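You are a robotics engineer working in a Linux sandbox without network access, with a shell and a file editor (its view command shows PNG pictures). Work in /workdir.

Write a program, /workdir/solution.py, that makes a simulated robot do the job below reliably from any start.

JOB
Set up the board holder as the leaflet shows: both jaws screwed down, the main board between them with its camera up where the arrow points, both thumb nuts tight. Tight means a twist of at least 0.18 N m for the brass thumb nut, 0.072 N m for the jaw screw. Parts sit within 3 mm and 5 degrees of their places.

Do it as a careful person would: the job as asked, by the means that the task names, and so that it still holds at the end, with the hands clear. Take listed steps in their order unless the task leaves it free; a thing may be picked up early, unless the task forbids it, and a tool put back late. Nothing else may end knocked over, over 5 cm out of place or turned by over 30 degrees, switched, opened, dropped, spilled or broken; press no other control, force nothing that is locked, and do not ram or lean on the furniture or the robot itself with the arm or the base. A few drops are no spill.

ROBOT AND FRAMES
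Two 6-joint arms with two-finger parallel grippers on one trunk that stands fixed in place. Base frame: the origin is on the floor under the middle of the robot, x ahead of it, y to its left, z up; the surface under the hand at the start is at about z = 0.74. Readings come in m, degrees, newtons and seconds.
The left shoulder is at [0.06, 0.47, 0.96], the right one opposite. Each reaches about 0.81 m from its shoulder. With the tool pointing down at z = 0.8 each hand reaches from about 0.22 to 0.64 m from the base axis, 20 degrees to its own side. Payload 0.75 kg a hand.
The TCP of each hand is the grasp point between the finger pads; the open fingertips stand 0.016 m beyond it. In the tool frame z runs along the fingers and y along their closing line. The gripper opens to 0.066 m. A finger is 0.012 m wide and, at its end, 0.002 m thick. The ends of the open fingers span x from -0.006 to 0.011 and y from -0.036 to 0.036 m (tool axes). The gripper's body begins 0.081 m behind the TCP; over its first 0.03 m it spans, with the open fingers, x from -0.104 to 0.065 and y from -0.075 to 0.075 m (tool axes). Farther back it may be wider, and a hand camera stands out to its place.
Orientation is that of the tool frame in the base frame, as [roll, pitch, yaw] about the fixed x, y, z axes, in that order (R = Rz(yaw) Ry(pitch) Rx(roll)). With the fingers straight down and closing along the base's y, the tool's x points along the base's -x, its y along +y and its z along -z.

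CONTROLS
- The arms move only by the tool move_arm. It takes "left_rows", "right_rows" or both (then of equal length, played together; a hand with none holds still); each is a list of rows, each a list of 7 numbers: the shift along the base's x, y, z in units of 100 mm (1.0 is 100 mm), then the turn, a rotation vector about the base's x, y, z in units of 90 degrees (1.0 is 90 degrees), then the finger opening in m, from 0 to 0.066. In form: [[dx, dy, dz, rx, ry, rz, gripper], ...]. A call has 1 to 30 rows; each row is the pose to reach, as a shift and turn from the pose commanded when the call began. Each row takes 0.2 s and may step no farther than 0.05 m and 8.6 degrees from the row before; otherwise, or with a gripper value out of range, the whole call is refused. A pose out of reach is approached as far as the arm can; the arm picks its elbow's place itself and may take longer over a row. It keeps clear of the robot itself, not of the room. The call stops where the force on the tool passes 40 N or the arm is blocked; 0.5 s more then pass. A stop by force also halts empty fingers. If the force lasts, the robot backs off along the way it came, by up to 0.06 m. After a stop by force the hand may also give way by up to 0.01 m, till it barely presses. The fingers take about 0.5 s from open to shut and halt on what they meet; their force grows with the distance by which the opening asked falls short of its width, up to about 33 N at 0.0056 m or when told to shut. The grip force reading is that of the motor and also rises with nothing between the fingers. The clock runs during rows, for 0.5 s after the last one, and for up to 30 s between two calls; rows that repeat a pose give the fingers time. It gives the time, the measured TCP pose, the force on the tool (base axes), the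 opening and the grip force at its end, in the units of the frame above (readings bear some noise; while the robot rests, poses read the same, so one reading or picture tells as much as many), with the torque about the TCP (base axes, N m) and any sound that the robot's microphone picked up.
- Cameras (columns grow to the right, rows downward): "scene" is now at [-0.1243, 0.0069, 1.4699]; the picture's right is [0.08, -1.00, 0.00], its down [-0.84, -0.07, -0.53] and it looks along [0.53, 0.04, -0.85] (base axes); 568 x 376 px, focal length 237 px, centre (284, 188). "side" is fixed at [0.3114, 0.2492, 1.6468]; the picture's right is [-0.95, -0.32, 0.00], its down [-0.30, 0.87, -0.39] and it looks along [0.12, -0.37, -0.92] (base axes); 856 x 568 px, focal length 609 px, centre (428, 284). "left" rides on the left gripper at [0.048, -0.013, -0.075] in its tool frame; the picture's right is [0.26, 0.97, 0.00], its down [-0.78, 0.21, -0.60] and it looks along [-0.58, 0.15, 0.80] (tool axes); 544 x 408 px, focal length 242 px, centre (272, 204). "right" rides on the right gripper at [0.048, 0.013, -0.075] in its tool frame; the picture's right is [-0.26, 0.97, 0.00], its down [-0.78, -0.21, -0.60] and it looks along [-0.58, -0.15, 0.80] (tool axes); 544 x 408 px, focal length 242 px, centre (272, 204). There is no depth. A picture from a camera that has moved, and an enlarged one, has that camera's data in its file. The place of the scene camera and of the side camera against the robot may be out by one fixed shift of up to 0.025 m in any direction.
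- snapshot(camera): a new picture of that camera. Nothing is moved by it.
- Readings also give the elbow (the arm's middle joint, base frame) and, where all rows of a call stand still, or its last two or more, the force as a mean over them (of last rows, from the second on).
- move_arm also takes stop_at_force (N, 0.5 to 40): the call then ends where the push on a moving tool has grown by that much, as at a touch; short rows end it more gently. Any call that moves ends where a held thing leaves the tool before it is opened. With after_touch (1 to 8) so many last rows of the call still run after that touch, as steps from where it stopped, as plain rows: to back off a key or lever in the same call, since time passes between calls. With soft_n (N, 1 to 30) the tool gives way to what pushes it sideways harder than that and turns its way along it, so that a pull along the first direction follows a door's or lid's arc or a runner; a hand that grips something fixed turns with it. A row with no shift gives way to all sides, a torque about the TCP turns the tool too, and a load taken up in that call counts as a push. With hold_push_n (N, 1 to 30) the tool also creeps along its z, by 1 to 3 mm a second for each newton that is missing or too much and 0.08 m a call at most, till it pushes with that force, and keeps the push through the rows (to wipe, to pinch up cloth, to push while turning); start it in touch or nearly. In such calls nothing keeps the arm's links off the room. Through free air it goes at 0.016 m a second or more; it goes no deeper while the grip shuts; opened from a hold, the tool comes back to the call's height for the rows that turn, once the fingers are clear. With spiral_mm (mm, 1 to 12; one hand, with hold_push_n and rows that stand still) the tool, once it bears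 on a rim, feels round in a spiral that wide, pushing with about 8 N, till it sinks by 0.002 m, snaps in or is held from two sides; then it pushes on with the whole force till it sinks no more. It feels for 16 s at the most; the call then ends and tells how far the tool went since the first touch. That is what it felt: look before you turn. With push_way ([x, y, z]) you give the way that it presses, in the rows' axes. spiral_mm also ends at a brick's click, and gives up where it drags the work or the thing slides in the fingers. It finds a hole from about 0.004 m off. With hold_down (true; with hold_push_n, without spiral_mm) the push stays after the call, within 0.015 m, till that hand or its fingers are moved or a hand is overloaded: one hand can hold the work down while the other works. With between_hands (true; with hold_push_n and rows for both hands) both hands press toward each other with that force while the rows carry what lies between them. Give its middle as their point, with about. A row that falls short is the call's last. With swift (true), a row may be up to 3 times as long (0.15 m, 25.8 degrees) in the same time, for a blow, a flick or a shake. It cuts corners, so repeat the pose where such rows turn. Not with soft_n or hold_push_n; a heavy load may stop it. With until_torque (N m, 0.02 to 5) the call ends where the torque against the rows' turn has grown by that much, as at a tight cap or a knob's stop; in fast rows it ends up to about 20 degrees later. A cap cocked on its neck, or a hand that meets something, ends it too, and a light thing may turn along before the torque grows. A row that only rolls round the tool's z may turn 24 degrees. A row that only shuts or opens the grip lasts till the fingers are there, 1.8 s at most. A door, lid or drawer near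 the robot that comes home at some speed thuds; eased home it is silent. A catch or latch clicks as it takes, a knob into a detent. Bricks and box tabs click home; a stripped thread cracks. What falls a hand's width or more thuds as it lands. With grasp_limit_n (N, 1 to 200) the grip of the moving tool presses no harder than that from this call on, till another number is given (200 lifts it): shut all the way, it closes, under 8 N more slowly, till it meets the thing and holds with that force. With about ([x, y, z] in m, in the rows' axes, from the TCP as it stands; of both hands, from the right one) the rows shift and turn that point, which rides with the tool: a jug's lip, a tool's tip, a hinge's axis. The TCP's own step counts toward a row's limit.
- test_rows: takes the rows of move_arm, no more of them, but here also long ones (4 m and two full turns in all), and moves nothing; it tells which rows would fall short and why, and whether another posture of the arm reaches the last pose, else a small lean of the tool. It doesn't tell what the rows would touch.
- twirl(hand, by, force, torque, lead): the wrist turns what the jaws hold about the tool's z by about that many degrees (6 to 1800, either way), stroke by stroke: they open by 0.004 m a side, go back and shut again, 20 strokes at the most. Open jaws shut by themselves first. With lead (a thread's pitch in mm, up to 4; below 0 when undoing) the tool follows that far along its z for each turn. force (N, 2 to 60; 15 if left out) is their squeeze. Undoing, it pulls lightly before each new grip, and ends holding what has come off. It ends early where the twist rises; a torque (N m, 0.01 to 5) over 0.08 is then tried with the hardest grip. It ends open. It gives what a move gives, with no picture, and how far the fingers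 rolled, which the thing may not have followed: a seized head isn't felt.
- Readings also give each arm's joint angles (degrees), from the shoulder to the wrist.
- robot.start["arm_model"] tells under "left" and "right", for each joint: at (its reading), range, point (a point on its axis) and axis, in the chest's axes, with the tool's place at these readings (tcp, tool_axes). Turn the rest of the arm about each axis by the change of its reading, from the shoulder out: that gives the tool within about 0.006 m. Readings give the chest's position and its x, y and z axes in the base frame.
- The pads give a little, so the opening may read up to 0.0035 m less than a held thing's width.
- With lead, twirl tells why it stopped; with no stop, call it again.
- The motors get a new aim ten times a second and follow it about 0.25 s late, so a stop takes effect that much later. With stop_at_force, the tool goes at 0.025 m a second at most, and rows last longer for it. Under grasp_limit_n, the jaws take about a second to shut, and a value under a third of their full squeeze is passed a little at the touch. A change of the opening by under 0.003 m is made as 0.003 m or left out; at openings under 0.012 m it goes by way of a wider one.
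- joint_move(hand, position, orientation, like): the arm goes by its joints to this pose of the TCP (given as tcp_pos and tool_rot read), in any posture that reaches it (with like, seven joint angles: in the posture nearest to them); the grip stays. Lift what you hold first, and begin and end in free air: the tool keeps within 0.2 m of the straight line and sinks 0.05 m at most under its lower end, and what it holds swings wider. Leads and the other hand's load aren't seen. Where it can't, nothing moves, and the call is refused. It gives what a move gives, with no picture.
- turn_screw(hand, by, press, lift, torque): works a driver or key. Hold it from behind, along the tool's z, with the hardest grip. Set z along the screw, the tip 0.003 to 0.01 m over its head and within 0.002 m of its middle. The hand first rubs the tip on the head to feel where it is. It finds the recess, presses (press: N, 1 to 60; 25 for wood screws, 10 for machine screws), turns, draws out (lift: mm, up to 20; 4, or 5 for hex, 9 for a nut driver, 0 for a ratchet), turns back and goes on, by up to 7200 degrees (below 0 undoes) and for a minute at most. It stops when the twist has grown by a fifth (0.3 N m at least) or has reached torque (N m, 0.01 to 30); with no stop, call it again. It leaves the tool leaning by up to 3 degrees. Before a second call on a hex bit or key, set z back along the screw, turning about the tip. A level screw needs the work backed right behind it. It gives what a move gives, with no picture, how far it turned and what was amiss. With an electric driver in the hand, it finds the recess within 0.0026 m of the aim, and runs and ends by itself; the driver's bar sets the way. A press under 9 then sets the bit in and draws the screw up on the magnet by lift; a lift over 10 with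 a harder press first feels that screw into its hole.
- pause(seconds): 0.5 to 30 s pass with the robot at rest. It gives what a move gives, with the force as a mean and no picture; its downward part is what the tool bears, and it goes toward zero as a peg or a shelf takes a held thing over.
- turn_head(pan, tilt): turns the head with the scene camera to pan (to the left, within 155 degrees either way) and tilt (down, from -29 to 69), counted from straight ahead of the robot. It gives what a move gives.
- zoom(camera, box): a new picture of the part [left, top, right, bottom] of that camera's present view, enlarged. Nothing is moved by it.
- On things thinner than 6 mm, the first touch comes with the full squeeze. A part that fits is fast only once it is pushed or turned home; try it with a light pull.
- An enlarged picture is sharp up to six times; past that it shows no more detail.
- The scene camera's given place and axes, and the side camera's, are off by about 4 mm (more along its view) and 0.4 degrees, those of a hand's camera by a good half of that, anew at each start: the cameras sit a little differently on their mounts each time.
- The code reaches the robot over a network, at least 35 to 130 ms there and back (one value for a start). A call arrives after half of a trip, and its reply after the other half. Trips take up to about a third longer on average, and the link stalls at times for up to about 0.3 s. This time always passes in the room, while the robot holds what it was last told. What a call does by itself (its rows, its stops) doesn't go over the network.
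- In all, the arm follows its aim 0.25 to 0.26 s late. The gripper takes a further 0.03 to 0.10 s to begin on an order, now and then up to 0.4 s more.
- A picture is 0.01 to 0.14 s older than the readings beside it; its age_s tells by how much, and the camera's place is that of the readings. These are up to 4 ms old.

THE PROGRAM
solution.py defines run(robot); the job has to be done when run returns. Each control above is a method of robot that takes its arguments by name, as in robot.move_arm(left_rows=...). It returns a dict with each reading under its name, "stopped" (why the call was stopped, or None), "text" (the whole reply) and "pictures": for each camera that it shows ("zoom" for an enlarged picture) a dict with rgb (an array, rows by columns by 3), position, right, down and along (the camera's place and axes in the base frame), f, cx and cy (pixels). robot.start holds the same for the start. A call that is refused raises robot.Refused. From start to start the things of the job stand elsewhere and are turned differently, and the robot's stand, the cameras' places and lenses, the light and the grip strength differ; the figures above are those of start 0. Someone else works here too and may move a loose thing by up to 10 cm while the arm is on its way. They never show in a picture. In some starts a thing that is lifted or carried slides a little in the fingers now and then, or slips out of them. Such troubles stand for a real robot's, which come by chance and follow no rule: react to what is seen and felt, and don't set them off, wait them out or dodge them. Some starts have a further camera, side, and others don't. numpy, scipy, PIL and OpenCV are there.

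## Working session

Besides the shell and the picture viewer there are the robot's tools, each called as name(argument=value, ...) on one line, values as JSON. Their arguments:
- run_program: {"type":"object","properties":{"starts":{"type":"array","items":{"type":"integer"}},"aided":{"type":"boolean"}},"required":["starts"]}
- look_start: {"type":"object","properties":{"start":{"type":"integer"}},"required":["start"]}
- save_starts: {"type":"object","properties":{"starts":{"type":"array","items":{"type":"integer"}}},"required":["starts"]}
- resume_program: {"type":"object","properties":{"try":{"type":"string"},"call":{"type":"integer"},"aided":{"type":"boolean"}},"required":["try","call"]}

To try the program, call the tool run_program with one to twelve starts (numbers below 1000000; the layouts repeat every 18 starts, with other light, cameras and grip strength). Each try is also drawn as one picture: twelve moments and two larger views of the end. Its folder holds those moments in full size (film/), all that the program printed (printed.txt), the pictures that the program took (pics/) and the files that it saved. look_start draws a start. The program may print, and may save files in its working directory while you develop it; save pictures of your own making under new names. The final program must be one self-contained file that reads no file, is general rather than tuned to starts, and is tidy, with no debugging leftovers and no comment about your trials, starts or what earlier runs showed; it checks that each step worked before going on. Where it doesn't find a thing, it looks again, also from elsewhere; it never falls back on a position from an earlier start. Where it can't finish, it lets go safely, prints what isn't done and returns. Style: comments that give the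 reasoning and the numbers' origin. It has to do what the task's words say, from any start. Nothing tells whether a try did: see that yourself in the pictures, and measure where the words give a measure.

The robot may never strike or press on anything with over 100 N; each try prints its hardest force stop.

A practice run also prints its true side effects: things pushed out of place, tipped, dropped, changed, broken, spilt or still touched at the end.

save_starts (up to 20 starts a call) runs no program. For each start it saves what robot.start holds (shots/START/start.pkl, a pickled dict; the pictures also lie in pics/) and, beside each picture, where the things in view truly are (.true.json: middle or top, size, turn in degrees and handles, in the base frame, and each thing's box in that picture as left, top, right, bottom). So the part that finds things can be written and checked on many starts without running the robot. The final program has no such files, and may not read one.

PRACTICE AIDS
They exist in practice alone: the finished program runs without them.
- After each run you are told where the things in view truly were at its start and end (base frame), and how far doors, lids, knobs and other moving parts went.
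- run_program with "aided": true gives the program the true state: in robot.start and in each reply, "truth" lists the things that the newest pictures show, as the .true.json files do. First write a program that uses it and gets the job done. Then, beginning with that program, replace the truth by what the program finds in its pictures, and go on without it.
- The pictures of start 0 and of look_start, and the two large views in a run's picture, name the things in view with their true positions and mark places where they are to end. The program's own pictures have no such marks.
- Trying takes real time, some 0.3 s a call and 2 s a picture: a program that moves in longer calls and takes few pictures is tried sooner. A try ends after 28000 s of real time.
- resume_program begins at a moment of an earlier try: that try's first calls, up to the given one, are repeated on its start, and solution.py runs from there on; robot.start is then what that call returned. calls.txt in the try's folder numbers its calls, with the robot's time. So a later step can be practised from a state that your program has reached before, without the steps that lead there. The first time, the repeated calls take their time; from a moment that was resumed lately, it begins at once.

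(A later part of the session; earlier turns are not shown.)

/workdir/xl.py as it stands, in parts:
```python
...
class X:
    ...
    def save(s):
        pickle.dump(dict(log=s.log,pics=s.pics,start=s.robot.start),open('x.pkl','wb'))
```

```bash
cd /workdir && cat tools/sum.sh; grep -nE "==|!!|plan|spot|survey|neigh" runs/064_start50/log.txt | tail -42 | cut -c1-220
```

```text
#!/bin/bash
# compact view of a run's log
for R in "$@"; do echo "## $R"; python3 - $R/log.txt <<'P'
import sys,re
out=[];n=c=0;cr=[];sl=0
for l in open(sys.argv[1]):
    w=l.split()
    if not l.startswith('c') or len(w)<2: out.append(l.strip()[:150]+'\n');continue
    k=w[1]
    if k=='==':
        if n: out.append('run%d care%d %s '%(n,c,' '.join(cr)));n=c=0;cr=[]
        if w[2]=='mount': out.append('\n%s %s: '%(w[0],' '.join(w[3:])))
        elif w[2]=='pick': out.append('pick %s %s%s '%(w[3][0],w[-3],w[-2]))
        elif w[2]=='put': out.append('put%s '%('' if float(w[-2].strip(']'))>745 else '-mat'));sl=0
        elif w[2]=='scan': out.append('scan ')
    elif k=='plan': out.append('p%.0f '%float(w[2]))
    elif k=='sweep': out.append('sweep %s%s '%(w[3][0],re.sub(r'\.0','',' '.join(w[4:]))))
    elif k=='stop': sl+=1
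    elif k=='caught?': out.append('c')
    elif k=='down': out.append('d%s '%w[-2].strip(']'))
    elif k=='stroke':
        n+=w[2]=='False';c+=w[2]=='True'
        if 'torque' in l and w[2]=='False': cr.append('T%d'%float(w[3]))
        elif float(w[3])==0: cr.append('x')
    elif k=='twist': cr.append('t'+w[2].replace('0.','.'))
    elif k=='cross': cr.append(w[2].replace('0.','.'))
    elif k=='reg' and w[3]=='False': out.append('REGFAIL%s '%w[-1])
    elif k in('!!','STOP'): out.append('<<%s>> '%l.strip()[:110])
    elif k in('held','gauge','spot') and float(w[2])<.72: out.append('%s%s%s '%(k,w[2],w[-1]))
if n: out.insert(-1,'run%d care%d %s '%(n,c,' '.join(cr)))
print(''.join(out).strip())
P
done
61:c112 == pick right jaw (h-109 l0) t=136/121
62:c114 spot 1.00 [-0.11 0.03 0.10 -0.00 -0.37 0.08] #9
65:c120 == put right [533.1 -144.1 753.8] t=143/127
92:c152 == sits right jaw [533.1 -144.1 753.8] t=177/153
95:c154 == mount screw 1 t=177/154
96:c168 survey nut(465,-213,747) nut(558,-370,747) ard(383,-148,747) ock(469,140,748) rew(469,158,754) rew(455,44,744)
97:c168 plan 5.17 left 9.00 False
98:c170 spot 1.00 [1.3 1.1 -1.4 -0.1 -0.2 0.2] #15
99:c170 == pick left screw (h90 l27) t=202/177
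100:c172 spot 1.00 [-0.23 0.04 0.13 -0.04 -0.15 0.05] #16
103:c183 == put left [533.5 12.9 753.0] t=213/185
130:c209 == sits left screw [533.5 12.9 753.0] t=236/206
133:c223 survey rew(534,13,762) nut(465,-213,747) nut(558,-370,747) ard(383,-148,747) ock(469,140,748) rew(449,45,743)
134:c223 plan 1.20 right 9.00 True
136:c226 spot 0.90 [-0.50 -0.61 0.28 -0.28 0.27 -0.00] #22
137:c226 == pick right screw (h59 l27) t=253/223
139:c229 spot 0.84 [0.09 0.17 0.30 -0.07 -0.06 0.00] #23
142:c237 == put right [533.0 -163.1 753.0] t=261/230
170:c264 == sits right screw [533.0 -163.1 753.0] t=286/252
173:c267 == tighten screw t=287/254
406:c577 == mount screw -1 t=713/599
407:c589 survey nut(465,-213,747) nut(558,-370,747) ard(383,-148,747) ock(469,140,748) rew(455,44,744)
408:c589 plan 8.14 left 9.00 False
409:c591 spot 0.59 [-2.5 -14.0 -1.9 -0.4 -0.6 -80.2] #47
410:c604 survey nut(465,-213,747) nut(558,-370,747) ard(383,-148,747) ock(469,140,748) rew(453,49,744)
411:c604 plan 8.32 left 9.00 False
412:c607 spot 0.66 [1.7 -0.6 1.6 -0.0 0.0 6.6] #48
413:c621 survey nut(465,-213,747) nut(558,-370,747) ard(383,-148,747) ock(469,140,748) rew(454,44,743)
414:c621 plan 10.64 left 9.00 False
415:c623 spot 0.47 [-2.9 7.1 -0.3 -0.0 -0.1 18.1] #49
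416:c636 survey nut(465,-213,747) nut(558,-370,747) ard(384,-148,747) ock(469,140,748) rew(452,45,744)
417:c636 plan 11.12 left 9.00 False
418:c639 spot 0.48 [-15.4 16.4 -1.8 0.2 -0.2 110.0] #50
419:c653 survey nut(465,-213,747) nut(558,-370,747) ard(383,-148,747) ock(469,140,748) rew(455,44,744)
420:c653 plan 9.47 left 9.00 True
421:c655 spot 0.76 [-1.9 3.4 0.7 -0.0 0.2 9.8] #51
422:c655 plan 13.09 left 9.00 False
423:c658 spot 0.51 [1.7 -2.3 -1.0 -0.0 -0.1 -8.5] #52
424:c672 survey nut(465,-213,747) nut(558,-370,747) ard(384,-148,747) ock(469,140,748) rew(454,48,744)
425:c672 plan 11.05 right 9.00 False
426:c674 spot 0.54 [0.5 -0.8 -2.0 0.0 -0.0 -4.4] #53
427:c674 !! mount the screw can't be done
```

```bash
cd /workdir && cat src/f_survey.py
```

```text
# ----------------------------------------------------------------------------------------------
# The survey: coloured patches in a view from above, each checked by fitting its shape
# ----------------------------------------------------------------------------------------------

AREA = (150.0, 950.0), (-560.0, 480.0)   # the bench in front of the robot, in x and y
CELL = 2.0                               # mm a pixel of the chart
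LEAFLET_LEAN, LEAFLET_HIGH = rad(25), 310.0
COUNT = {JAW: 2, SCREW: 2, BOARD: 1, NUT: 2, BLOCK: 1}
LYING = np.arctan((HEAD_R - SHANK_R) / SHANK)   # a lying screw rests on its head's rim and its tip


def disc(mm):
    return cv2.getStructuringElement(cv2.MORPH_ELLIPSE, (2 * round(mm / CELL) + 1,) * 2)


def opened(mask, mm):
    return cv2.morphologyEx(mask.astype(np.uint8), cv2.MORPH_OPEN, disc(mm)) > 0


def prism(xy, high):
    s = Shape()
    hull = np.float32([xy - 1, xy + 1, xy + (1, -1)]).reshape(-1, 2)
    s.solids.append(Solid([[*p, z] for p in cv2.boxPoints(cv2.minAreaRect(hull)) for z in (TABLE, TABLE + high)]))
    return Thing(s, np.eye(4))


def lying(x, y, toward, z=TABLE + 3.7):
    """The pose of a screw that lies with its middle at x, y and its head toward this bearing."""
    return flat(x, y, z, toward) @ frame(exp([0, np.pi / 2 - LYING, 0])) @ shift(z=-(SHANK + HEAD) / 2)


class Chart:
    """A picture redrawn as from straight above. Its colours are counted against the grey mat's,
    fitted as a smooth surface, so that neither the light nor the camera's colour cast matters."""

    def __init__(self, view):
        self.view, self.level, self.covers = view, TABLE + 6, []
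        x, y = np.meshgrid(*(np.arange(*ends, CELL) for ends in AREA))
        P = carry(inv(view.camera), np.stack([x, y, 0 * x + self.level], -1))
        self.open = view.shows(P.reshape(-1, 3)).reshape(x.shape)
        shade = np.log(view.colour(view.pixel(P)) + 8)
        u, v = (x - 500) / 400, y / 400
        terms = np.stack([u ** 0, u, v, u * u, u * v, v * v], -1)
        mat = np.median(shade[self.open & (np.abs(x - 460) < 130) & (np.abs(y + 30) < 330)], 0) + 0 * shade
        for near in (0.16, 0.12, 0.1, 0.1):
            bare = self.largest(self.open & (norm(shade - mat, axis=-1) < near * np.sqrt(3))
                                & (np.ptp(shade - mat, axis=-1) < 0.1))
            mat = terms @ np.linalg.lstsq(terms[bare][::7], shade[bare][::7], rcond=None)[0]
        self.mat = np.zeros(x.shape, np.uint8)
        cv2.fillConvexPoly(self.mat, cv2.convexHull(np.argwhere(bare)[:, ::-1].astype(np.int32)), 1)
        ratio, inside = np.exp(shade - mat), cv2.erode(self.mat, disc(4)) > 0
        r, g, b = np.moveaxis(ratio / ratio.sum(-1, keepdims=True), -1, 0)
        self.light = light = ratio.mean(-1).astype(np.float32)
        self.gold = (r - b > 0.2) & (g - b > 0.1) & (cv2.dilate(self.mat, disc(60)) > 0)
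        self.blue, self.green, self.red, self.white, self.dark = (mask & inside for mask in (
            b - r > 0.2, (2 * g - r - b > 0.13) & (g > b), (r - g > 0.2) & (g - b < 0.1),
            (light > 1.08) & (np.abs(r - b) < 0.1), light < 0.62))
        self.glint = np.abs(light - cv2.medianBlur(cv2.medianBlur(light, 5), 5)) * inside

    @staticmethod
    def largest(mask):
        _, labels, stats, _ = cv2.connectedComponentsWithStats(opened(mask, 4).astype(np.uint8))
        if len(stats) < 2:
            raise Trouble("the mat isn't in view")
        return labels == 1 + stats[1:, cv2.CC_STAT_AREA].argmax()

    @staticmethod
    def cells(xy):
        """The rows and columns of points of the chart."""
        return tuple(((xy - [AREA[0][0], AREA[1][0]]) / CELL).round().astype(np.int32).T[::-1])

    def patches(self, mask, least, most, close=0.0, upon=()):
        """The x, y of the pixels of each patch with an area in this range, the largest first. What
        known things cover is left out, but for those that a part may lie upon."""
        for thing, covered in self.covers:
            mask = mask if thing in upon else mask & ~covered
        mask = cv2.morphologyEx((mask & self.open).astype(np.uint8), cv2.MORPH_CLOSE, disc(close))
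        _, labels, stats, _ = cv2.connectedComponentsWithStats(mask)
        areas = stats[:, cv2.CC_STAT_AREA] * CELL ** 2
        return [np.argwhere(labels == k)[:, ::-1] * CELL + [AREA[0][0], AREA[1][0]]
                for k in np.argsort(-areas) if k and least < areas[k] < most]

    def raised(self, xy, z):
        """Where points of the chart truly are if they lie at the height z."""
        eye = self.view.camera[:3, 3]
        return eye[:2] + (xy - eye[:2]) * (eye[2] - z) / (eye[2] - self.level)

    def cover(self, thing, margin):
        """Takes what a known thing hides out of the search."""
        eye, mask = self.view.camera[:3, 3], np.zeros(self.open.shape, np.uint8)
        for solid in thing.shape.solids:
            P = carry(thing.pose, solid.points)
            xy = eye[:2] + (P[:, :2] - eye[:2]) * (eye[2] - self.level) / np.maximum(eye[2] - P[:, 2:], 30)
            cv2.fillConvexPoly(mask, cv2.convexHull(np.column_stack(self.cells(xy)[::-1])), 1)
        self.covers.append((thing, cv2.dilate(mask, disc(margin)) > 0))


def extent(xy):
    """The middle of a patch and the bearing of its long sides."""
    box = cv2.boxPoints(cv2.minAreaRect(xy.astype(np.float32)))
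    along = max(box[1] - box[0], box[2] - box[1], key=norm)
    return box.mean(0), np.arctan2(along[1], along[0])


class Surveyor(Bench):
    leaflet = chart = earlier = None   # the head's last chart, and the one from before the last lift

    def overview(self, pan, tilt):
        self.call("turn_head", pan=pan, tilt=tilt)
        self.head = self.shoot("scene", None)
        return Chart(self.picture(None, np.array([450, -40, TABLE]), 700))

    def find_holder(self, chart):
        """The holder is the dark plate with an orange arrow on it. Its fit also tells how far the
        head's camera is off in height; its place then defines the frame that all else goes by."""
        around = cv2.blur(chart.dark.astype(np.float32), (30, 30)) > 0.5
        for xy in chart.patches(chart.gold & around, 120, 700):
            x, y = chart.raised(xy.mean(0), TABLE + PLATE)
            holder, view = Thing(HOLDER, None), self.picture(None, np.array([x, y, TABLE]), 220)
            guesses = [flat(x, y, TABLE, yaw) for yaw in rad(np.arange(0, 360, 10))]
            seen = self.recognise(view, holder, guesses, (10, 10, 15), (0.007, 0.007, 0.1))
            if seen.good:
                self.head_shift = shift(z=TABLE - seen.place[2, 3]) @ self.head_shift
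                self.holder = Thing(HOLDER, flat(*seen.place[:2, 3], TABLE, yaw_of(seen.place)))
                return True
        return False

    def find_leaflet(self, chart):
        """The leaflet is the big white patch behind the holder; its near edge stands on the bench."""
        for xy in chart.patches(opened(chart.white, 2), 1e4, 1e6, 6):
            hull = cv2.approxPolyDP(cv2.convexHull(xy.astype(np.float32)), 6, True)[:, 0]
            a, b = max(zip(hull, np.roll(hull, -1, 0)), key=lambda e: e[0][1] - e[1][1] - abs(e[0][0] - e[1][0]))
            a, b = chart.raised(np.array([a, b]), TABLE)
            if norm(a - b) > 150 and abs((a + b)[1] / 2 - self.holder.pose[1, 3]) < 250:
                s, half = Shape(), norm(a - b) / 2 + 5
                back, top = LEAFLET_HIGH * np.sin(LEAFLET_LEAN), LEAFLET_HIGH * np.cos(LEAFLET_LEAN)
                s.solids.append(Solid([[x, y, z] for x, z in ((-3, 0), (back, top), (back + 40, 0)) for y in (-half, half)]))
                self.leaflet = Thing(s, flat(*(a + b) / 2, TABLE, np.arctan2(b[0] - a[0], a[1] - b[1])))
                return True
        return False

    @staticmethod
    def guesses(shape, chart, xy):
        """Poses to start a fit from, for a patch; and by how many mm and radians they may be off."""
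        middle, bearing = extent(xy)
        x, y = chart.raised(middle, TABLE + (4 if shape is SCREW else shape.solids[0].middle[2]))
        round_about, level = rad(np.arange(0, 360, 15)), ((5, 5, 2), (0.01, 0.01, 0.15))
        if shape is JAW:
            return [flat(x, y, TABLE, yaw) for yaw in round_about], *level
        if shape is BOARD:   # flat on the mat, on its rest, or propped up against that
            return [flat(*chart.raised(middle, TABLE + z), TABLE + z, bearing + yaw) @ frame(exp([rad(roll), 0, 0]))
                    for yaw in (0, np.pi) for z, roll in ((0, 0), (REST_HIGH, 0), (7, 17), (7, -17))], (6, 6, 4), (0.15,) * 3
        if shape is SCREW:
            return [lying(x + dx, y + dy, yaw) for yaw in round_about
                    for dx, dy in ((0, 0), (4, 0), (-4, 0), (0, 4), (0, -4))], (2, 2, 1), (0.02, 0.02, 0.15)
        return [flat(x + dx, y, TABLE, bearing + yaw) for dx in (-5, 0, 5)
                for yaw in ((-0.15, 0, 0.15) if shape is BLOCK else (0,))], *level

    def tumbles(self, shape, chart, xy):
        """The same for a part that has fallen on or against the holder."""
        middle, centre = extent(xy)[0], shape.solids[0].middle
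        half = 3.7 if shape is SCREW else centre[2]
        for z in np.arange(TABLE + DECK + 12, TABLE + half, -1):   # along the ray till it would rest on something
            point = np.r_[chart.raised(middle, z), z]
            if any(solid.distance(carry(inv(thing.pose), point)) < half
                   for thing in [self.holder, *self.fitted] for solid in thing.shape.solids[:1]):
                break
        yaws = (0,) if shape is NUT else rad(np.arange(0, 360, 15))
        if shape is SCREW:
            poses = [lying(*point[:2] + way, yaw, z) for yaw in yaws for way in ((0, 0), (3, 0), (-3, 0), (0, 3), (0, -3))]
            holes = [self.holder.pose @ shift(x, 0, PLATE - 0.8) for x in (-HOLE_X, HOLE_X)]
            return poses + [hole for hole in holes if norm((hole[:3, 3] - point)[:2]) < 15], 2, (0.15,) * 3
        tilts = np.vstack([ring(0, 0, 0, rad(tilt), n) for tilt, n in ((0, 1), (15, 5), (32, 8))])
        return [frame(exp(tilt) @ exp(UP * yaw), point) @ shift(*-centre) for yaw in yaws for tilt in tilts], 6, (0.2,) * 3

    def identify(self, chart, shape, patches, wanted, fallen):
        """Looks closely at each patch; the best fits join the loose things."""
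        found = []
        for xy in patches if wanted > 0 else ():
            guesses, mm, turn = (self.tumbles if fallen else self.guesses)(shape, chart, xy)
            thing = Thing(shape, guesses[0], self.holder if fallen else None)
            view = self.picture(chart.view.arm, thing.middle, 150)
            seen = self.recognise(view, thing, guesses, mm, turn)
            thing.pose = seen.place if fallen else self.grounded(seen, shape)
            filled = self.holes(view, thing) if shape is BLOCK else []
            if seen.share > 0.6 and filled is not None:
                found.append((seen.share, thing, filled))
        for _, thing, filled in sorted(found, key=lambda entry: -entry[0])[:wanted]:
            self.loose += [thing] + [Thing(SCREW, thing.pose @ shift(x, 0, BLOCK_SEAT), thing) for x in filled]
            chart.cover(thing, 3)

    @staticmethod
    def grounded(seen, shape):
        """A fit is least sure of the distance: a part on the mat is slid along the line of sight till
        it touches the mat. Only the board may lie higher, on its rest."""
        ray = seen.place[:3, 3] - seen.view.camera[:3, 3]
        low = lowest(shape.solids, seen.place) - TABLE
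        floor = REST_HIGH * (shape is BOARD and low > REST_HIGH / 2 and tilt_of(seen.place) < 0.07)
        return shift(*ray * (floor - low) / ray[2]) @ seen.place

    @staticmethod
    def holes(view, block):
        """Which of the block's holes have a screw; None if it has no holes, as the board's rest."""
        def light(x, z):
            P = np.vstack([ring(x, 0, z, r) for r in (0.7, 2, 3.3)])
            return view.colour(view.pixel(carry(inv(view.camera) @ block.pose, P))[None]).sum(-1)
        white, places = np.median(light(0, BLOCK_HIGH)), (-BLOCK_X, BLOCK_X)
        if all(light(x, BLOCK_HIGH).min() < 0.7 * white for x in places):
            return [x for x in places if (light(x, BLOCK_SEAT + SHANK + HEAD) < 0.8 * white).mean() > 0.2]

    def search(self, chart, shape, fallen=False):
        """Looks for the missing parts of a shape among the patches of their colour and size (in mm2)."""
        upon = [thing for thing in [self.holder, *self.fitted] if thing.shape is not shape] * fallen
        if shape is SCREW:   # a lying one: anything small that stands out from the mat, or is new on the holder
            odd = np.abs(chart.light - self.earlier.light) if fallen else chart.glint
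            patches = [xy for xy in chart.patches(odd > 0.09, 16, 500, 4, upon) if np.ptp(xy, axis=0).max() < 36]
            patches.sort(key=lambda xy: -odd[chart.cells(xy)].sum())
        else:   # the board's green is cut up by its shields, so wider gaps are closed
            patches = chart.patches(*{JAW: (chart.blue, 1200, 6000, 6), NUT: (chart.gold, 250, 1500, 2),
                                      BOARD: (chart.green, 1000, 7000, 18), BLOCK: (chart.white, 900, 4500, 6)}[shape], upon)
        missing = COUNT[shape] - sum(thing.shape is shape for thing in self.fitted + self.loose)
        self.identify(chart, shape, patches[:4], missing, fallen)

    def survey(self, chart):
        """Finds the loose parts anew, and what else lies about."""
        self.loose = [thing for thing in self.loose if thing.base in [self.holder, *self.fitted]]
        self.clutter, self.chart = [self.leaflet], chart
        for thing in self.things:
            chart.cover(thing, 3)
        for shape in (JAW, NUT, BOARD, BLOCK):
            self.search(chart, shape)
        # The driver stays where it is: a red and black handle 34 thick, with a bright shaft.
        thick = opened(chart.red | chart.dark, 6)
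        for xy in chart.patches(chart.red | chart.dark | (chart.glint > 0.12), 900, 6000, 4):
            cells, xy = chart.cells(xy), chart.raised(xy, TABLE + 17)
            if chart.red[cells].any() and thick[cells].any():
                self.clutter += [prism(xy[thick[cells]], 34), prism(xy, 19)]
        self.clutter += [prism(xy, 11) for xy in chart.patches(chart.white, 150, 3000, 4)]
        for thing in self.clutter:
            chart.cover(thing, 3)
        self.search(chart, SCREW)
```

```bash
cd /workdir && rm -f /tmp/a.png; R=runs/064_start50; python tools/mont.py /tmp/a.png 4 0.6 $R/d047.jpg $R/d048.jpg $R/d049.jpg $R/d050.jpg $R/d051.jpg $R/d052.jpg $R/d053.jpg; cat src/e_bench.py; cat src/b_edges.py
```

```text
# ----------------------------------------------------------------------------------------------
# The bench: what lies where, and looking at it
# ----------------------------------------------------------------------------------------------

AGREE = 0.68   # share of a shape's edges that must show; a right fit has 0.75 to 1, a wrong one 0.5


class Thing:
    def __init__(self, shape, pose, base=None):
        self.shape, self.pose, self.base = shape, pose, base   # base: the thing that it stands in

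    @property
    def middle(self):
        return carry(self.pose, self.shape.solids[0].middle)


def reaches(view, mm, distance):
    """Shrinking searches, in pixels, that begin with so many mm at this distance."""
    first = max(4.0, mm * view.f / distance)
    return np.geomspace(first, 2, int(np.log2(first)) + 2).round()


def zoom_box(lens, P, size):
    """The box of a picture that holds so many mm round P (camera axes); None for all of it."""
    scale = np.clip(lens.size[1] / lens.f * P[2] / size, 1, 6)
    half = lens.size / scale / 2
    middle = np.clip(lens.pixel(P), half, lens.size - half)
    return np.r_[middle - half, middle + half].round().astype(int).tolist() if scale > 1.15 else None


class Bench:
    def __init__(self, robot):
        self.robot, self.holder = robot, None
        self.fitted, self.loose, self.clutter = [], [], []   # on the holder; to be fetched; in the way
        self.arms = [Arm(self, side) for side in ("left", "right")]
        self.head, self.head_shift = None, np.eye(4)

    @property
    def things(self):
        return [self.holder] * bool(self.holder) + self.fitted + self.loose + self.clutter

    def call(self, control, **arguments):
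        try:
            reply = getattr(self.robot, control)(**arguments)
        except self.robot.Refused as refusal:
            raise Trouble("a call was refused: %s" % refusal) from None
        for arm in self.arms if "left_tcp_pos" in reply else ():
            arm.read(reply)
        return reply

    def shoot(self, camera, box):
        if box is None:
            return View(self.call("snapshot", camera=camera)["pictures"][camera])
        return View(self.call("zoom", camera=camera, box=box)["pictures"]["zoom"])

    def picture(self, arm, point=None, size=0.0):
        """What a hand's camera sees (or without arm, the head's), enlarged round the point."""
        if arm is None:
            P = carry(inv(self.head_shift @ self.head.told), point)
            view = self.shoot("scene", zoom_box(self.head, P, size))
            view.told = self.head_shift @ view.told
            return view
        view = self.shoot(arm.side, None if point is None else
                          zoom_box(arm.lens, carry(inv(arm.pose @ arm.eye), point), size))
        view.arm = arm
        view.blockers = [(solid, inv(arm.eye), 0.5) for solid in gripper(round(arm.width))[:4]]
        return view

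    def hiders(self, view, but):
        back = inv(view.camera)
        return [(solid, back @ thing.pose, 1.2) for thing in [self.holder, *self.fitted, *self.loose]
                if thing and thing is not but for solid in thing.shape.solids]

    def register(self, view, span=0):
        """Fits the holder in a hand's picture and teaches the arm by it. Tells whether it fitted."""
        arm, place = view.arm, self.holder.pose
        guess, hiders = inv(view.camera) @ place, self.hiders(view, self.holder)
        H = np.kron(np.eye(2), view.camera[:3, :3].T) @ arm.sensitivity(place[:3, 3])
        prior = guess, np.linalg.inv(4 * H @ arm.P @ H.T)
        if span:
            seen = seek(view, HOLDER, guess, span, prior, hiders)
        else:
            seen = fit(view, HOLDER, guess, reaches(view, 3.0, 110), prior, hiders)
        good = seen.share > AGREE and seen.count > (50 if span else 25)
        if good:
            arm.learn(seen, place)
        return good

    def match(self, view, thing, mm, turn, wide=0.0, axes=None, pose=None):
        """Fits a thing that lies within about so many mm and radians, along and about these axes,
        of where it is thought to be; with wide, it is first sought that many mm around."""
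        back, pose = inv(view.camera), thing.pose if pose is None else pose
        guess, hiders = back @ pose, self.hiders(view, thing)
        axes = back @ (shift(*pose[:3, 3]) if axes is None else axes)
        lever = about(guess[:3, 3], axes[:3, 3])
        prior, distance = (guess, lever.T @ spread(mm, turn, axes[:3, :3]) @ lever), max(guess[2, 3], 60)
        if wide:
            seen = seek(view, thing.shape, guess, min(120, wide * view.f / distance), prior, hiders)
        else:
            seen = fit(view, thing.shape, guess, reaches(view, 1.5 * np.max(mm), distance), prior, hiders)
        seen.view, seen.place, seen.good = view, view.camera @ seen.pose, seen.share > AGREE and seen.count > 20
        return seen

    def relocate(self, thing, pose):
        """Moves a thing, and with it what stands in it."""
        for other in self.loose:
            if other.base is thing:
                other.pose = pose @ inv(thing.pose) @ other.pose
        thing.pose = pose

    def recognise(self, view, thing, guesses, mm, turn, axes=None):
        """The best fit from several guesses at a thing's pose."""
        return max((self.match(view, thing, mm, turn, axes=axes, pose=guess) for guess in guesses), key=Fit.worth)


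# ----------------------------------------------------------------------------------------------
# Pictures, and fitting the edges of a known shape to them
# ----------------------------------------------------------------------------------------------

ANY, DARK, LIGHT, BLUE, GREEN, WARM, BARE = range(7)   # what an edge has on its inner side


def tints(rgb):
    """How strongly each kind shows; ratios, so that shade and brightness hardly count."""
    r, g, b = rgb[..., 0], rgb[..., 1], rgb[..., 2]
    total = r + g + b + 20
    light, blue, green = 0.5 * np.log(total), (b - r) / total, (2 * g - r - b) / total
    return np.stack([0 * total, -light, light, blue, green, -blue, -green], -1)


class View:
    """A picture with its camera. Points are given in the camera's axes (right, down, along)."""

    def __init__(self, picture):
        self.rgb = cv2.GaussianBlur(picture["rgb"].astype(np.float32), (0, 0), 0.7)
        self.f, self.c = picture["f"], np.array([picture["cx"], picture["cy"]], float)
        axes = np.array([picture[k] for k in ("right", "down", "along")]).T
        self.told = frame(Rotation.from_matrix(axes).as_matrix(), np.array(picture["position"]) * 1000)
        self.size = np.array(self.rgb.shape[1::-1])
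        self.blockers = []   # (solid, its pose in the camera, margin): what is known to be in the way
        self.arm = None

    @property
    def camera(self):
        return self.arm.pose @ self.arm.eye if self.arm else self.told

    def pixel(self, P):
        return self.c + self.f * P[..., :2] / np.maximum(P[..., 2:], 1.0)

    def ray(self, uv):
        xy = (np.asarray(uv, float) - self.c) / self.f
        return np.concatenate([xy, np.ones_like(xy[..., :1])], -1)

    def colour(self, uv):
        uv = (uv - 0.5).astype(np.float32)
        return cv2.remap(self.rgb, uv[..., 0], uv[..., 1], cv2.INTER_LINEAR, borderMode=cv2.BORDER_REPLICATE)

    def shows(self, P, others=()):
        uv = self.pixel(P)
        ok = (P[:, 2] > 10) & (uv > 4).all(1) & (uv < self.size - 4).all(1)
        for solid, pose, margin in [*self.blockers, *others]:
            back = inv(pose)
            ok[ok] = ~solid.hides(back[:3, 3], carry(back, P[ok]), margin)
        return ok


class Shape:
    """Edge samples of a part. Each has a place, a tangent, a way out of the part and a kind, and
    counts where its first face looks toward the eye and (for an outline) its second looks away."""

    def __init__(self, name="", spacing=2.0, rough=0.25):
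        self.name, self.spacing, self.rough = name, spacing, rough   # between samples; how far edges may stray
        self.rows, self.posts, self.solids, self.table = [], [], [], None

    def add(self, P, tangent, out, kind, front=UP, back=(0, 0, 0)):
        parts = [np.broadcast_to(np.asarray(v, float), P.shape) for v in (P, tangent, out, front, back)]
        self.rows.append(np.c_[np.hstack(parts), np.full(len(P), kind)])
        self.table = None

    def line(self, a, b, out, kind, front=UP, back=(0, 0, 0), n=None):
        a, b = np.asarray(a, float), np.asarray(b, float)
        n = n or max(2, round(norm(b - a) / self.spacing))
        self.add(a + np.outer((np.arange(n) + 1) / (n + 1), b - a), unit(b - a), out, kind, front, back)

    def patch(self, xy, z, kind):
        """A flat mark, its corners given anticlockwise."""
        P = np.c_[np.asarray(xy, float), np.full(len(xy), float(z))]
        for a, b in zip(P, np.roll(P, -1, 0)):
            self.line(a, b, np.cross(unit(b - a), UP), kind)

    def circle(self, x, y, z, r, kind, n=16, front=UP):
        out = ring(0, 0, 0, 1, n)
        self.add(out * r + (x, y, z), np.cross(UP, out), out, kind, front)

    def rim(self, z, r, face, kind, crease=None, n=24):
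        """Where a round part's side meets its top (face 1) or its underside (face -1)."""
        out, end = ring(0, 0, 0, 1, n), UP * face
        P, along = out * r + UP * z, np.cross(UP, out)
        self.add(P, along, out + end, kind, end, out)
        self.add(P, along, out + end, kind, out, end)
        if crease is not None:
            self.add(P, along, out, crease, unit(out - 0.15 * end))

    def box(self, xs, ys, zs, kind, crease=ANY, inset=0.0, foot=True):
        """An upright box: its outline, and with crease the top's edges over the sides in view."""
        self.solids.append(Solid(corners(xs, ys, zs)))
        xy = np.array([[xs[0], ys[0], 0], [xs[1], ys[0], 0], [xs[1], ys[1], 0], [xs[0], ys[1], 0]], float)
        low, high = UP * zs[0], UP * zs[1]
        for a, b in zip(xy, np.roll(xy, -1, 0)):
            along = unit(b - a)
            out, p, q = np.cross(along, UP), a + along * inset, b - along * inset
            self.line(p + high, q + high, out, kind, UP, out)
            if foot:
                self.line(p + low, q + low, out - UP, kind, out)
            if crease is not None:
                self.line(p + high, q + high, out, crease, unit(out - 0.15 * UP))
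            if zs[1] - zs[0] > 8 and not inset:
                self.line(b + low, b + high, out + along, kind, out, along)
                self.line(b + low, b + high, out + along, kind, along, out)

    def post(self, x, y, r, z0, z1, kind, n=5, solid=True):
        """An upright cylinder, whose flanks depend on where it is seen from."""
        self.posts.append((x, y, r, np.linspace(z0, z1, n + 2)[1:-1], kind))
        if solid:
            self.solids.append(Solid(np.r_[ring(x, y, z0, r), ring(x, y, z1, r)]))

    def samples(self, eye):
        if self.table is None:
            self.table = np.vstack(self.rows) if self.rows else np.zeros((0, 16))
        S = self.table
        look = unit(eye - S[:, :3])
        S = S[((S[:, 9:12] * look).sum(1) > 0.02) & ((S[:, 12:15] * look).sum(1) <= 0)]
        rows = [S[:, [0, 1, 2, 3, 4, 5, 6, 7, 8, 15]]]
        for x, y, r, zs, kind in self.posts:
            to = (eye - (x, y, 0)) * (1, 1, 0)
            c = r / max(norm(to), 1e-6)
            for side in (-1, 1) if c < 0.5 else ():
                out = unit(to) * c + side * np.cross(UP, unit(to)) * np.sqrt(1 - c * c)
                rows.append([[x + r * out[0], y + r * out[1], z, *UP, *out, kind] for z in zs])
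        S = np.vstack(rows)
        for solid in self.solids:
            S = S[~solid.hides(eye, S[:, :3], -0.35)]
        return S


def find_edges(view, shape, pose, reach, others=()):
    """For each sample in view, the three best edges within reach pixels across it."""
    S = shape.samples(inv(pose)[:3, 3])
    S = S[view.shows(carry(pose, S[:, :3]), others)]
    if len(S) < 6:
        return None
    uv = view.pixel(carry(pose, S[:, :3]))
    along = unit(view.pixel(carry(pose, S[:, :3] + 0.1 * S[:, 3:6])) - uv)
    across = np.c_[along[:, 1], -along[:, 0]]
    outward = view.pixel(carry(pose, S[:, :3] + 0.1 * S[:, 6:9])) - uv
    across *= np.where((across * outward).sum(1) < 0, -1, 1)[:, None]
    s = np.arange(-reach - 3, reach + 3.01, 0.5)
    line = uv[:, None] + s[:, None] * across[:, None]
    colours = sum(view.colour(line + k * along[:, None]) for k in (-1, 0, 1)) / 3
    step = norm(colours[:, 8:-4] - colours[:, 4:-8], axis=2)
    kind = S[:, 9].astype(int)
    tint = tints(colours)[np.arange(len(S)), :, kind]
    fall = tint[:, 1:-11] - tint[:, 11:-1]
    fitting = np.where(kind[:, None] == ANY, 1.0, np.clip(fall / 0.12, 0, 1))
    left, mid, right = step[:, :-2], step[:, 1:-1], step[:, 2:]
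    score = np.where((mid > left) & (mid >= right) & (mid > 7), np.sqrt(mid) * fitting[:, 1:-1], 0)
    place = s[7:-7] + 0.25 * (left - right) / np.minimum(left - 2 * mid + right, -1e-6)
    best = np.argsort(-score, 1)[:, :3]
    score, place = np.take_along_axis(score, best, 1), np.take_along_axis(place, best, 1)
    place[(score < 0.45 * score[:, :1]) | (score < 1.5)] = 1e3
    return S, across, (across * uv).sum(1)[:, None] + place


def misfit(view, pose, found):
    """How far each sample lies from its nearest edge, and how a nudge of the pose changes that."""
    S, across, edges = found
    P = carry(pose, S[:, :3])
    off = edges - (across * view.pixel(P)).sum(1)[:, None]
    off = off[np.arange(len(S)), np.abs(off).argmin(1)]
    G = view.f / P[:, 2:] * np.c_[across, -(across * P[:, :2]).sum(1) / P[:, 2]]
    return off, np.c_[G, np.cross(P - pose[:3, 3], G)]


class Fit:
    """A part's pose in a camera, the information of that pose, and the share of edges that agree."""

    def __init__(self, pose, info=np.zeros((6, 6)), share=0.0, count=0):
        self.pose, self.info, self.share, self.count = pose, info, share, count

    def worth(self):
        return self.share * self.count


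def fit(view, shape, pose, reaches=(10, 5, 3, 2), prior=None, others=()):
    """Pulls the shape onto the picture's edges. The prior is a pose and its information."""
    mean, firm = prior or (pose, spread(30, 0.5))
    grain = max(1.0, shape.rough * view.f / norm(pose[:3, 3]))   # in pixels
    for reach in np.maximum(reaches, 2 * grain).round():
        found = find_edges(view, shape, pose, reach, others)
        if found is None:
            return Fit(pose)
        for width in np.maximum(1.5 * grain, reach * np.array([1.3, 1.0, 0.8, 0.6])):
            off, J = misfit(view, pose, found)
            # Neighbouring samples err together, so each counts for less than its own scatter says.
            weight = np.clip(1 - (off / width) ** 2, 0, 1) ** 2 / max(0.8 * grain, width / 6) ** 2
            info = J.T @ (J * weight[:, None])
            pose = nudge(pose, np.linalg.solve(info + firm, J.T @ (weight * off) + firm @ gap(mean, pose)))
    agree = np.abs(misfit(view, pose, found)[0]) < grain
    return Fit(pose, info, agree.mean(), int(agree.sum()))


def spread(mm, turn, R=np.eye(3)):
    """The information of a pose that is uncertain by so much along and about the axes of R."""
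    B = np.kron(np.eye(2), R)
    return B @ np.diag(1 / np.r_[np.broadcast_to(mm, 3), np.broadcast_to(turn, 3)] ** 2) @ B.T


def seek(view, shape, pose, span, prior=None, others=(), tries=3):
    """Fits a shape that may lie up to span pixels from where it is expected."""
    small = cv2.GaussianBlur(tints(view.rgb).astype(np.float32), (0, 0), 2.5)
    gy, gx = np.gradient(small, axis=(0, 1))
    steps = np.arange(-span, span + 1, 3.0)
    moves = np.stack(np.meshgrid(steps, steps), -1).reshape(-1, 2)
    guesses = []
    for roll in rad([-4, 0, 4]):
        turned = nudge(pose, np.r_[0, 0, 0, unit(pose[:3, 3]) * roll])
        found = find_edges(view, shape, turned, 2, others)
        if found is None:
            continue
        S, across = found[0][::2], found[1][::2]
        uv = view.pixel(carry(turned, S[:, :3]))
        at = np.clip((uv + moves[:, None]).astype(int), 0, view.size - 1)
        kind = S[:, 9].astype(int)
        pick = (at[..., 1], at[..., 0], np.where(kind == ANY, LIGHT, kind))
        fall = -(gx[pick] * across[:, 0] + gy[pick] * across[:, 1])
        score = np.clip(np.where(kind == ANY, 0.5 * np.abs(fall), fall), -0.005, 0.025).sum(1)
        for _ in range(tries):
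            k, middle = score.argmax(), uv.mean(0)
            swing = np.cross(unit(view.ray(middle)), unit(view.ray(middle + moves[k])))
            guesses.append((score[k], frame(exp(swing)) @ turned))
            score[norm(moves - moves[k], axis=1) < 9] = -1e9
    guesses.sort(key=lambda g: -g[0])
    fits = [fit(view, shape, g, (12, 8, 5, 3, 2), prior, others) for _, g in guesses[:tries + 2]]
    return max(fits, key=lambda f: f.count, default=Fit(pose))
```

View /tmp/a.png

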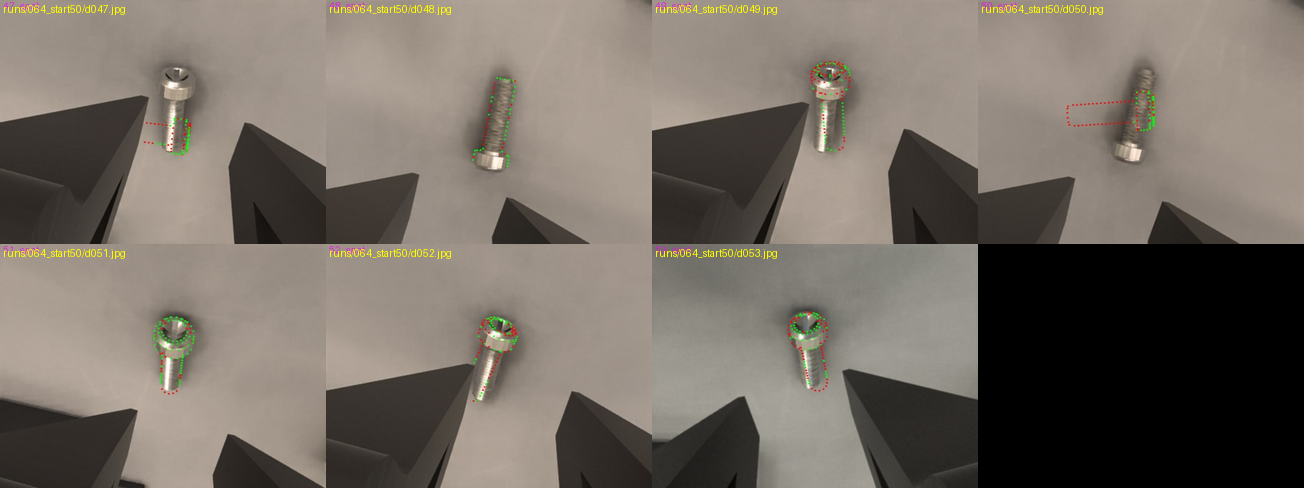

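```bash
cd /workdir && grep -n -A22 "def screw_shape" src/c_parts.py; grep -n "SHANK\b.*=\|^TABLE\|HEAD_R.*=" src/*.py | head; R=runs/064_start50; python - <<'EOF'
from PIL import Image
R='/workdir/runs/064_start50/'
ims=[Image.open(R+'d%03d.jpg'%k) for k in (48,49,51,53)]
print(ims[0].size)
W=Image.new('RGB',(4*330,440))
for i,im in enumerate(ims):
    W.paste(im.crop((210,70,375,290)).resize((330,440),Image.LANCZOS),(330*i,0))
W.save('/tmp/a.png')
EOF
ls $R/pics | tail -30 | tr '\n' ' '; cat dev.py | head -60
```

```text
75:def screw_shape():
76-    """A screw, standing on its tip. Bright steel mirrors its surroundings, so any edge counts."""
77-    s = Shape("screw", rough=0.15)
78-    s.post(0, 0, SHANK_R, 0.5, SHANK, ANY, 16)
79-    s.post(0, 0, HEAD_R, SHANK, SHANK + HEAD - 1, ANY, 3)
80-    s.rim(SHANK, HEAD_R, -1, ANY, None, 20)
81-    s.circle(0, 0, SHANK + HEAD - 1, HEAD_R, ANY, 20)   # the foot of the chamfer
82-    s.circle(0, 0, SHANK + HEAD, 3.65, ANY, 20)         # the flat top, round the recess
83-    s.circle(0, 0, SHANK + HEAD, 2.87, ANY, 20)
84-    s.rim(0.3, SHANK_R - 0.2, -1, ANY, None, 12)
85-    return s
86-
87-
88-def block_shape():
89-    s = Shape("block", 1.5)
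90-    s.box((-35, 35), (-14, 14), (0, BLOCK_HIGH), LIGHT, foot=False)
91-    return s
92-
93-
94-def finger_corners(k, opening, z):
95-    """Section of a finger at z, down to 26 behind its tip. The pads toe in by 5.8 degrees."""
96-    t = (TIP[2] - z) / 26
97-    xs, ys = (-2.5 - 9.45 * t, 7.5 + 4.65 * t), opening / 2 + np.array([-0.2 + 2.65 * t, 1.5 + 12.55 * t])
src/c_parts.py:5:TABLE = 740.0                  # height of the bench, from the task
src/c_parts.py:12:SHANK, HEAD, SHANK_R, HEAD_R = 18.0, 4.0, 2.5, 4.5
(544, 408)
699_zoom.json 699_zoom.png 700_zoom.json 700_zoom.png 702_zoom.json 702_zoom.png 705_zoom.json 705_zoom.png 711_scene.json 711_scene.png 712_zoom.json 712_zoom.png 713_zoom.json 713_zoom.png 714_zoom.json 714_zoom.png 715_zoom.json 715_zoom.png 716_zoom.json 716_zoom.png 717_zoom.json 717_zoom.png 718_zoom.json 718_zoom.png 719_zoom.json 719_zoom.png 720_zoom.json 720_zoom.png 722_zoom.json 722_zoom.png """loads the source parts for offline work"""
import glob,pickle,sys,os,time,json
for _f in sorted(glob.glob('/workdir/src/[a-y]_*.py')): exec(compile(open(_f).read(),_f,'exec'))
from PIL import Image
np.set_printoptions(precision=2,suppress=True,linewidth=200)
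def draw(view,items,sc=1,crop=None,text=''):
    im=cv2.resize(np.clip(view.rgb,0,255).astype(np.uint8),None,fx=sc,fy=sc,interpolation=cv2.INTER_CUBIC)
    for it in items:
        shape,pose=it[:2];others=it[2] if len(it)>2 else ()
        gr=max(1,shape.rough*view.f/norm(pose[:3,3]));fd=find_edges(view,shape,pose,round(2*gr),others)
        if fd is None: continue
        off=misfit(view,pose,fd)[0]
        for u,o in zip(view.pixel(carry(pose,fd[0][:,:3])),off):
            cv2.circle(im,tuple(((u*sc-.5)*16).astype(int)),14,(0,255,0) if abs(o)<gr else (255,0,0),-1,cv2.LINE_AA,4)
    if crop is not None: im=im[int(crop[1]*sc):int(crop[3]*sc),int(crop[0]*sc):int(crop[2]*sc)].copy()
    cv2.putText(im,text,(4,14),0,.5,(255,0,255),1)
    return im
def sheet(ims,cols,out='/tmp/a.png'):
    h=max(i.shape[0] for i in ims);w=max(i.shape[1] for i in ims)
    M=np.zeros((h*((len(ims)+cols-1)//cols),w*cols,3),np.uint8)
    for k,i in enumerate(ims): M[k//cols*h:k//cols*h+i.shape[0],k%cols*w:k%cols*w+i.shape[1]]=i
    Image.fromarray(M).save(out)
def loadpic(path):
    p=json.load(open(path[:-4]+'.json'));p={k:np.array(v) if isinstance(v,list) else v for k,v in p.items()}
    p['rgb']=np.array(Image.open(path).convert('RGB'));return p
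def rectify(view,pose,xs,ys,z,res):
    X,Y=np.meshgrid(np.arange(xs[0],xs[1],1/res),np.arange(ys[1],ys[0],-1/res))
    return np.clip(view.colour(view.pixel(carry(pose,np.stack([X,Y,X*0+z],-1)))),0,255).astype(np.uint8)
LAY={0:(486,-28),1:(387,-78),2:(387,-78),9:(387,-78),3:(536,25),5:(536,25),17:(536,25),4:(537,-127),6:(436,22),7:(536,-78),14:(536,-78),8:(437,-78),10:(437,-28),11:(586,-78),15:(586,-78),12:(486,-77),13:(536,-28),16:(486,73)}
def P6(T): return np.r_[T[:3,3],deg(yaw_of(T)),deg(tilt_of(T))].round(1)
def G6(A,B): return (gap(A,B)*[1,1,1,57.3,57.3,57.3]).round(2)
def tip_at(p,heading,lean):
    R=posture(heading,lean);return frame(R,np.asarray(p)-R@TIP)
def txt(r): return [l for l in r['text'].split('\n') if not l.startswith(('left','right','clock','chest','head'))]
def HL(T):
    y=T[:3,1];h=np.arctan2(-y[0],y[1]);return '(h%d l%d)'%(deg(h),deg(np.arctan2(T[:3,2]@[np.cos(h),np.sin(h),0],-T[2,2])))
def dump(path,obj,robot):
    names={id(v):k for k,v in globals().items() if isinstance(v,(Shape,type)) and getattr(v,'__module__','')==Shape.__module__}
    names[id(robot)]='robot'
    class P(pickle.Pickler):
        def persistent_id(s,o): return ('view',0,o.f,o.c,o.told,o.size) if isinstance(o,View) else names.get(id(o))
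    with open(path,'wb') as f: P(f).dump(obj)
def undump(path,robot=None):
    class U(pickle.Unpickler):
        def persistent_load(s,n):
            if isinstance(n,tuple):
                v=View.__new__(View);v.f,v.c,v.told,v.size=n[2:];v.arm=None;v.blockers=[];v.rgb=None;return v
            return robot if n=='robot' else globals()[n]
    return U(open(path,'rb')).load()
```

View /tmp/a.png

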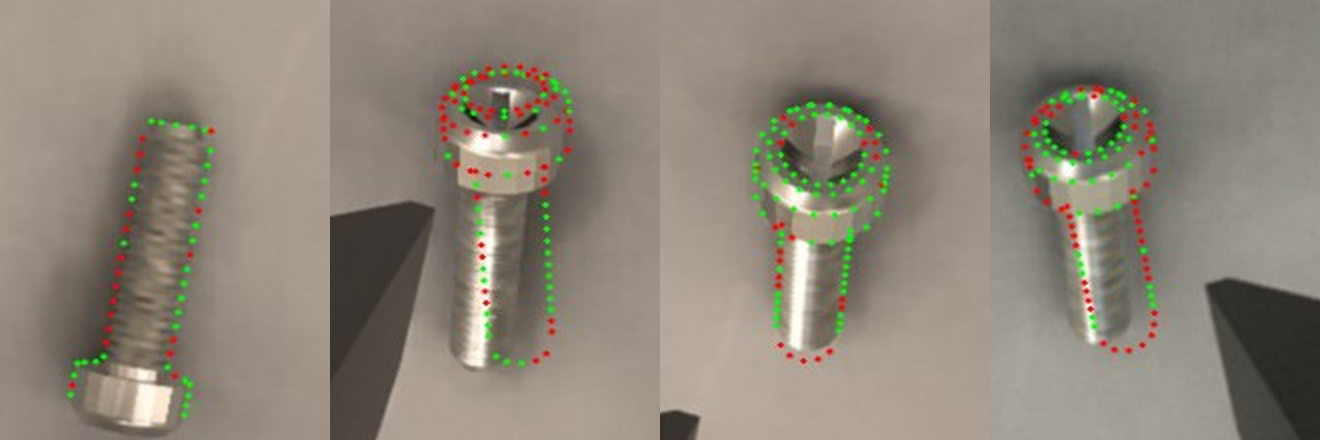

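```bash
cd /workdir && tools/sum.sh runs/064_start47 runs/064_start53 runs/064_start37 | cut -c1-900
```

```text
## runs/064_start47
c19 jaw -1 t=14/23: p22 p22 spot0.11#1 p22 pick l (h-15l20) put-mat p18 p9 pick r (h90l41) put cd-27.2 
c145 jaw 1 t=175/159: p0 pick r (h-95l-15) put cd-28.2 
c201 screw 1 t=234/209: p9 spot0.48#19 p8 spot0.46#20 p9 pick l (h44l35) put cd-6.8 p5 pick r (h-165l-42) put cd-7.5 sweep r[10 100 -40] run15 care9 .20 .08 .86 .92 .92 .94 .95 .98 .95 
c651 screw -1 t=842/682: p15 spot0.71#53 p15 spot0.45#54 p15 spot0.48#55 p17 spot0.46#56 p12 spot0.50#57 p14 spot0.52#58 p17 spot0.69#59 p17 spot0.43#60 p15 spot0.44#61 p17 spot0.51#62 p16 spot0.45#63 p20 spot0.42#64 p20 spot0.57#65 <<c837 !! mount the screw can't be done>> end t=1272/1133
## runs/064_start53
c18 jaw -1 t=14/20: p0 p0 pick l (h-152l-14) put cd-28.0 
c80 jaw 1 t=84/78: p0 p0 pick r (h82l20) put cd-27.9 
c146 screw 1 t=153/131: p4 pick l (h29l-43) put ccd-7.4 sweep r[20 90 -10] run20 care13 T50 T52 .69 .56 .56 .62 .55 .68 .95 .92 .92 .91 .94 .98 .88 
c746 screw -1 t=863/712: p0 pick l (h179l9) put cd-7.0 sweep l[10 40 -120] <<c872 STOP stopped in row 1 (left hand): the force on the tool passed its limit at 40 N (the readings are from >> run15 care9 T47 T45 .42 .79 .86 .87 .89 .92 .49 .88 .93 
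c1023 board 0 t=1287/1132: p5 pick r (h-11l33) put cd-2.7 
c1089 thumb nut -1 t=1345/1179: p1 pick l (h105l-28) put cd-7.9 sweep l[20 20 -100] run14 care6 t.10 t.12 t.08 t.38 t.42 t.41 
c1468 thumb nut 1 t=1814/1524: p0 pick r (h173l19) put cd-7.5 sweep r[28 90 -10] run17 care7 t.16 t.13 t.14 t.14 t.46 t.51 t.43 end t=2298/1876
## runs/064_start37
c17 jaw -1 t=14/18: p-0 p-0 pick l (h-115l0) put cd-27.6 
c82 jaw 1 t=76/72: p-0 p-0 pick r (h73l0) put cd-27.9 
c149 screw 1 t=147/127: p0 pick r (h59l20) held0.55#18 held0.47#19 <<c177 !! pick it doesn't sit in the fingers as it should>> put-mat p2 pick r (h90l35) put cd-7.3 sweep r[10 190 10] run12 care7 .97 .94 .95 .98 .98 .97 .98 
c506 screw -1 t=661/525: p3 spot0.66#44 p4 p4 spot0.43#46 p4 pick r (h-89l32) put cd-7.6 sweep l[10 10 -170] run13 care15 T68 T49 T57 T44 .55 .48 .56 .56 .50 .41 .60 .51 .95 .93 .99 .98 .98 .94 .97 
c856 board 0 t=1226/1038: p2 pick l (h79l-28) <<c885 !! pick the fingers didn't get hold of it>> p3 pick l (h-100l27) <<c912 !! pick the fingers didn't get hold of it>> p4 pick r (h79l-28) <<c938 !! pick the fingers didn't get hold of it>> p5 pick l (h79l-28) <<c965 !! pick the fingers didn't get hold of it>> p5 pick r (h79l0) put cd-3.9 
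c1027 thumb nut -1 t=1384/1152: p0 pick r (h59l0) put cd-9.4 sweep r[0 200 20] <<c1224 STOP stopped in row 4 (right hand): the force on the tool passed its limit at 40 N (the readings are fro>> <<c1224 !! tighten the right arm was stopped: stopped in row 4 (right hand): the force on the tool passed its li>> run10 care3 t.11 t.38 t.89 sweep r[0 60 -100] <<c1262 STOP stopped in row 1 (right hand): the held thing left the tool; the commanded pose is now the measured>> 
c1283 thumb nut 1 t=1740/1442: p0 pick r (h-120l10) put cd-10.5 sweep r[0 200 20] run10 care8 t.42 t.50 t.43 t.12 t.15 t.38 t.53 t.47 end t=2080/1713
```

```bash
cd /workdir && awk '{c=substr($1,2)+0} c>=850 && c<=885' runs/064_start53/log.txt | cut -c1-150 | tail -32; echo; awk '{c=substr($1,2)+0} c>=1196 && c<=1283' runs/064_start37/log.txt | cut -c1-150 | grep -v "  step" | tail -40
```

```text
c853 reg l True [-0.07 0.04 0.27 -0.03 -0.08 0.00] (h39 l13)
c854 gauge 0.88 [-0.02 -0.04 0.06 -0.09 -0.11 -0.00] #61
c856 stroke False 159.20 [0.2 1.0 0.8] 7.80 0.08 False
c861 stroke False 45.95 [-1.3 0.6 0.8] 7.90 -0.02 torque
c865 reg l True [0.18 -0.05 0.02 0.00 -0.03 -0.02] (h39 l10)
c866 gauge 0.85 [-0.05 -0.04 0.03 -0.01 -0.15 -0.00] #62
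c867   step True [-1.6 -1.3] 1.04
c868   step True [-1.5 -1.4] 1.04
c870 stroke False 159.14 [-0.0 -2.1 0.8] 7.90 0.07 False
c872 STOP stopped in row 1 (left hand): the force on the tool passed its limit at 40 N (the readings are from after the stop); the commanded pose is n
c874   step True [-4.5 -1.2] 0.99
c875   step True [-1.8 -1.3] 0.95
c876   step True [0.3 -1.7] 0.70
c877   step False [-0.2 -1.2] 0.80
c878   step False [-1.2 0.1] 1.13
c879   step False [-0.32 -0.53] 0.81
c881 stroke False 159.39 [-0.44 -0.43 0.79] 7.80 0.06 False
c885 reg l True [0.02 0.04 0.07 0.00 -0.00 -0.00] (h39 l9)

c1200 twist 0.38
c1200 stroke True 54.70 [1.7 1.6 -2.8] 26.50 0.38 torque
c1221 twist 0.89
c1221 stroke True 110.06 [1.5 0.8 -3.5] 26.50 0.89 torque
c1224 STOP stopped in row 4 (right hand): the force on the tool passed its limit at 40 N (the readings are from after the stop); the commanded pose is
c1224 !! tighten the right arm was stopped: stopped in row 4 (right hand): the force on the tool passed its limit at 40 N (the readings are from after
c1226 == tighten thumb nut t=1674/1388
c1226 sweep 1.88 right [0.0 60.0 -100.0]
c1229 reg r True [-0.5 -1.2 -1.8 -0.1 0.0 -0.1] (h-100 l3)
c1230 gauge 0.84 [0.22 0.25 -0.12 -0.39 0.27 -0.00] #110
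c1234 reg r True [0.21 0.13 0.08 -0.02 -0.05 -0.08] (h60 l1)
c1235 gauge 0.97 [-0.11 -0.26 0.16 0.18 -0.47 -0.00] #111
c1261 twist 0.42
c1261 stroke True 62.24 [1.5 -0.4 0.3] 26.50 0.42 torque
c1262 STOP stopped in row 1 (right hand): the held thing left the tool; the commanded pose is now the measured one
c1267 twist 0.50
c1267 stroke True 11.79 [-2.8 1.5 0.0] 26.30 0.50 torque
c1277 twist 0.43
c1277 stroke True 19.20 [0.3 0.9 -1.9] 26.60 0.43 torque
c1282 reg r True [-0.06 -0.12 0.29 -0.05 0.01 -0.03] (h59 l0)
c1283 gauge 0.93 [-0.3 -0.4 0.9 0.4 -0.3 -0.0] #112
c1283 == mount thumb nut 1 t=1740/1442
```

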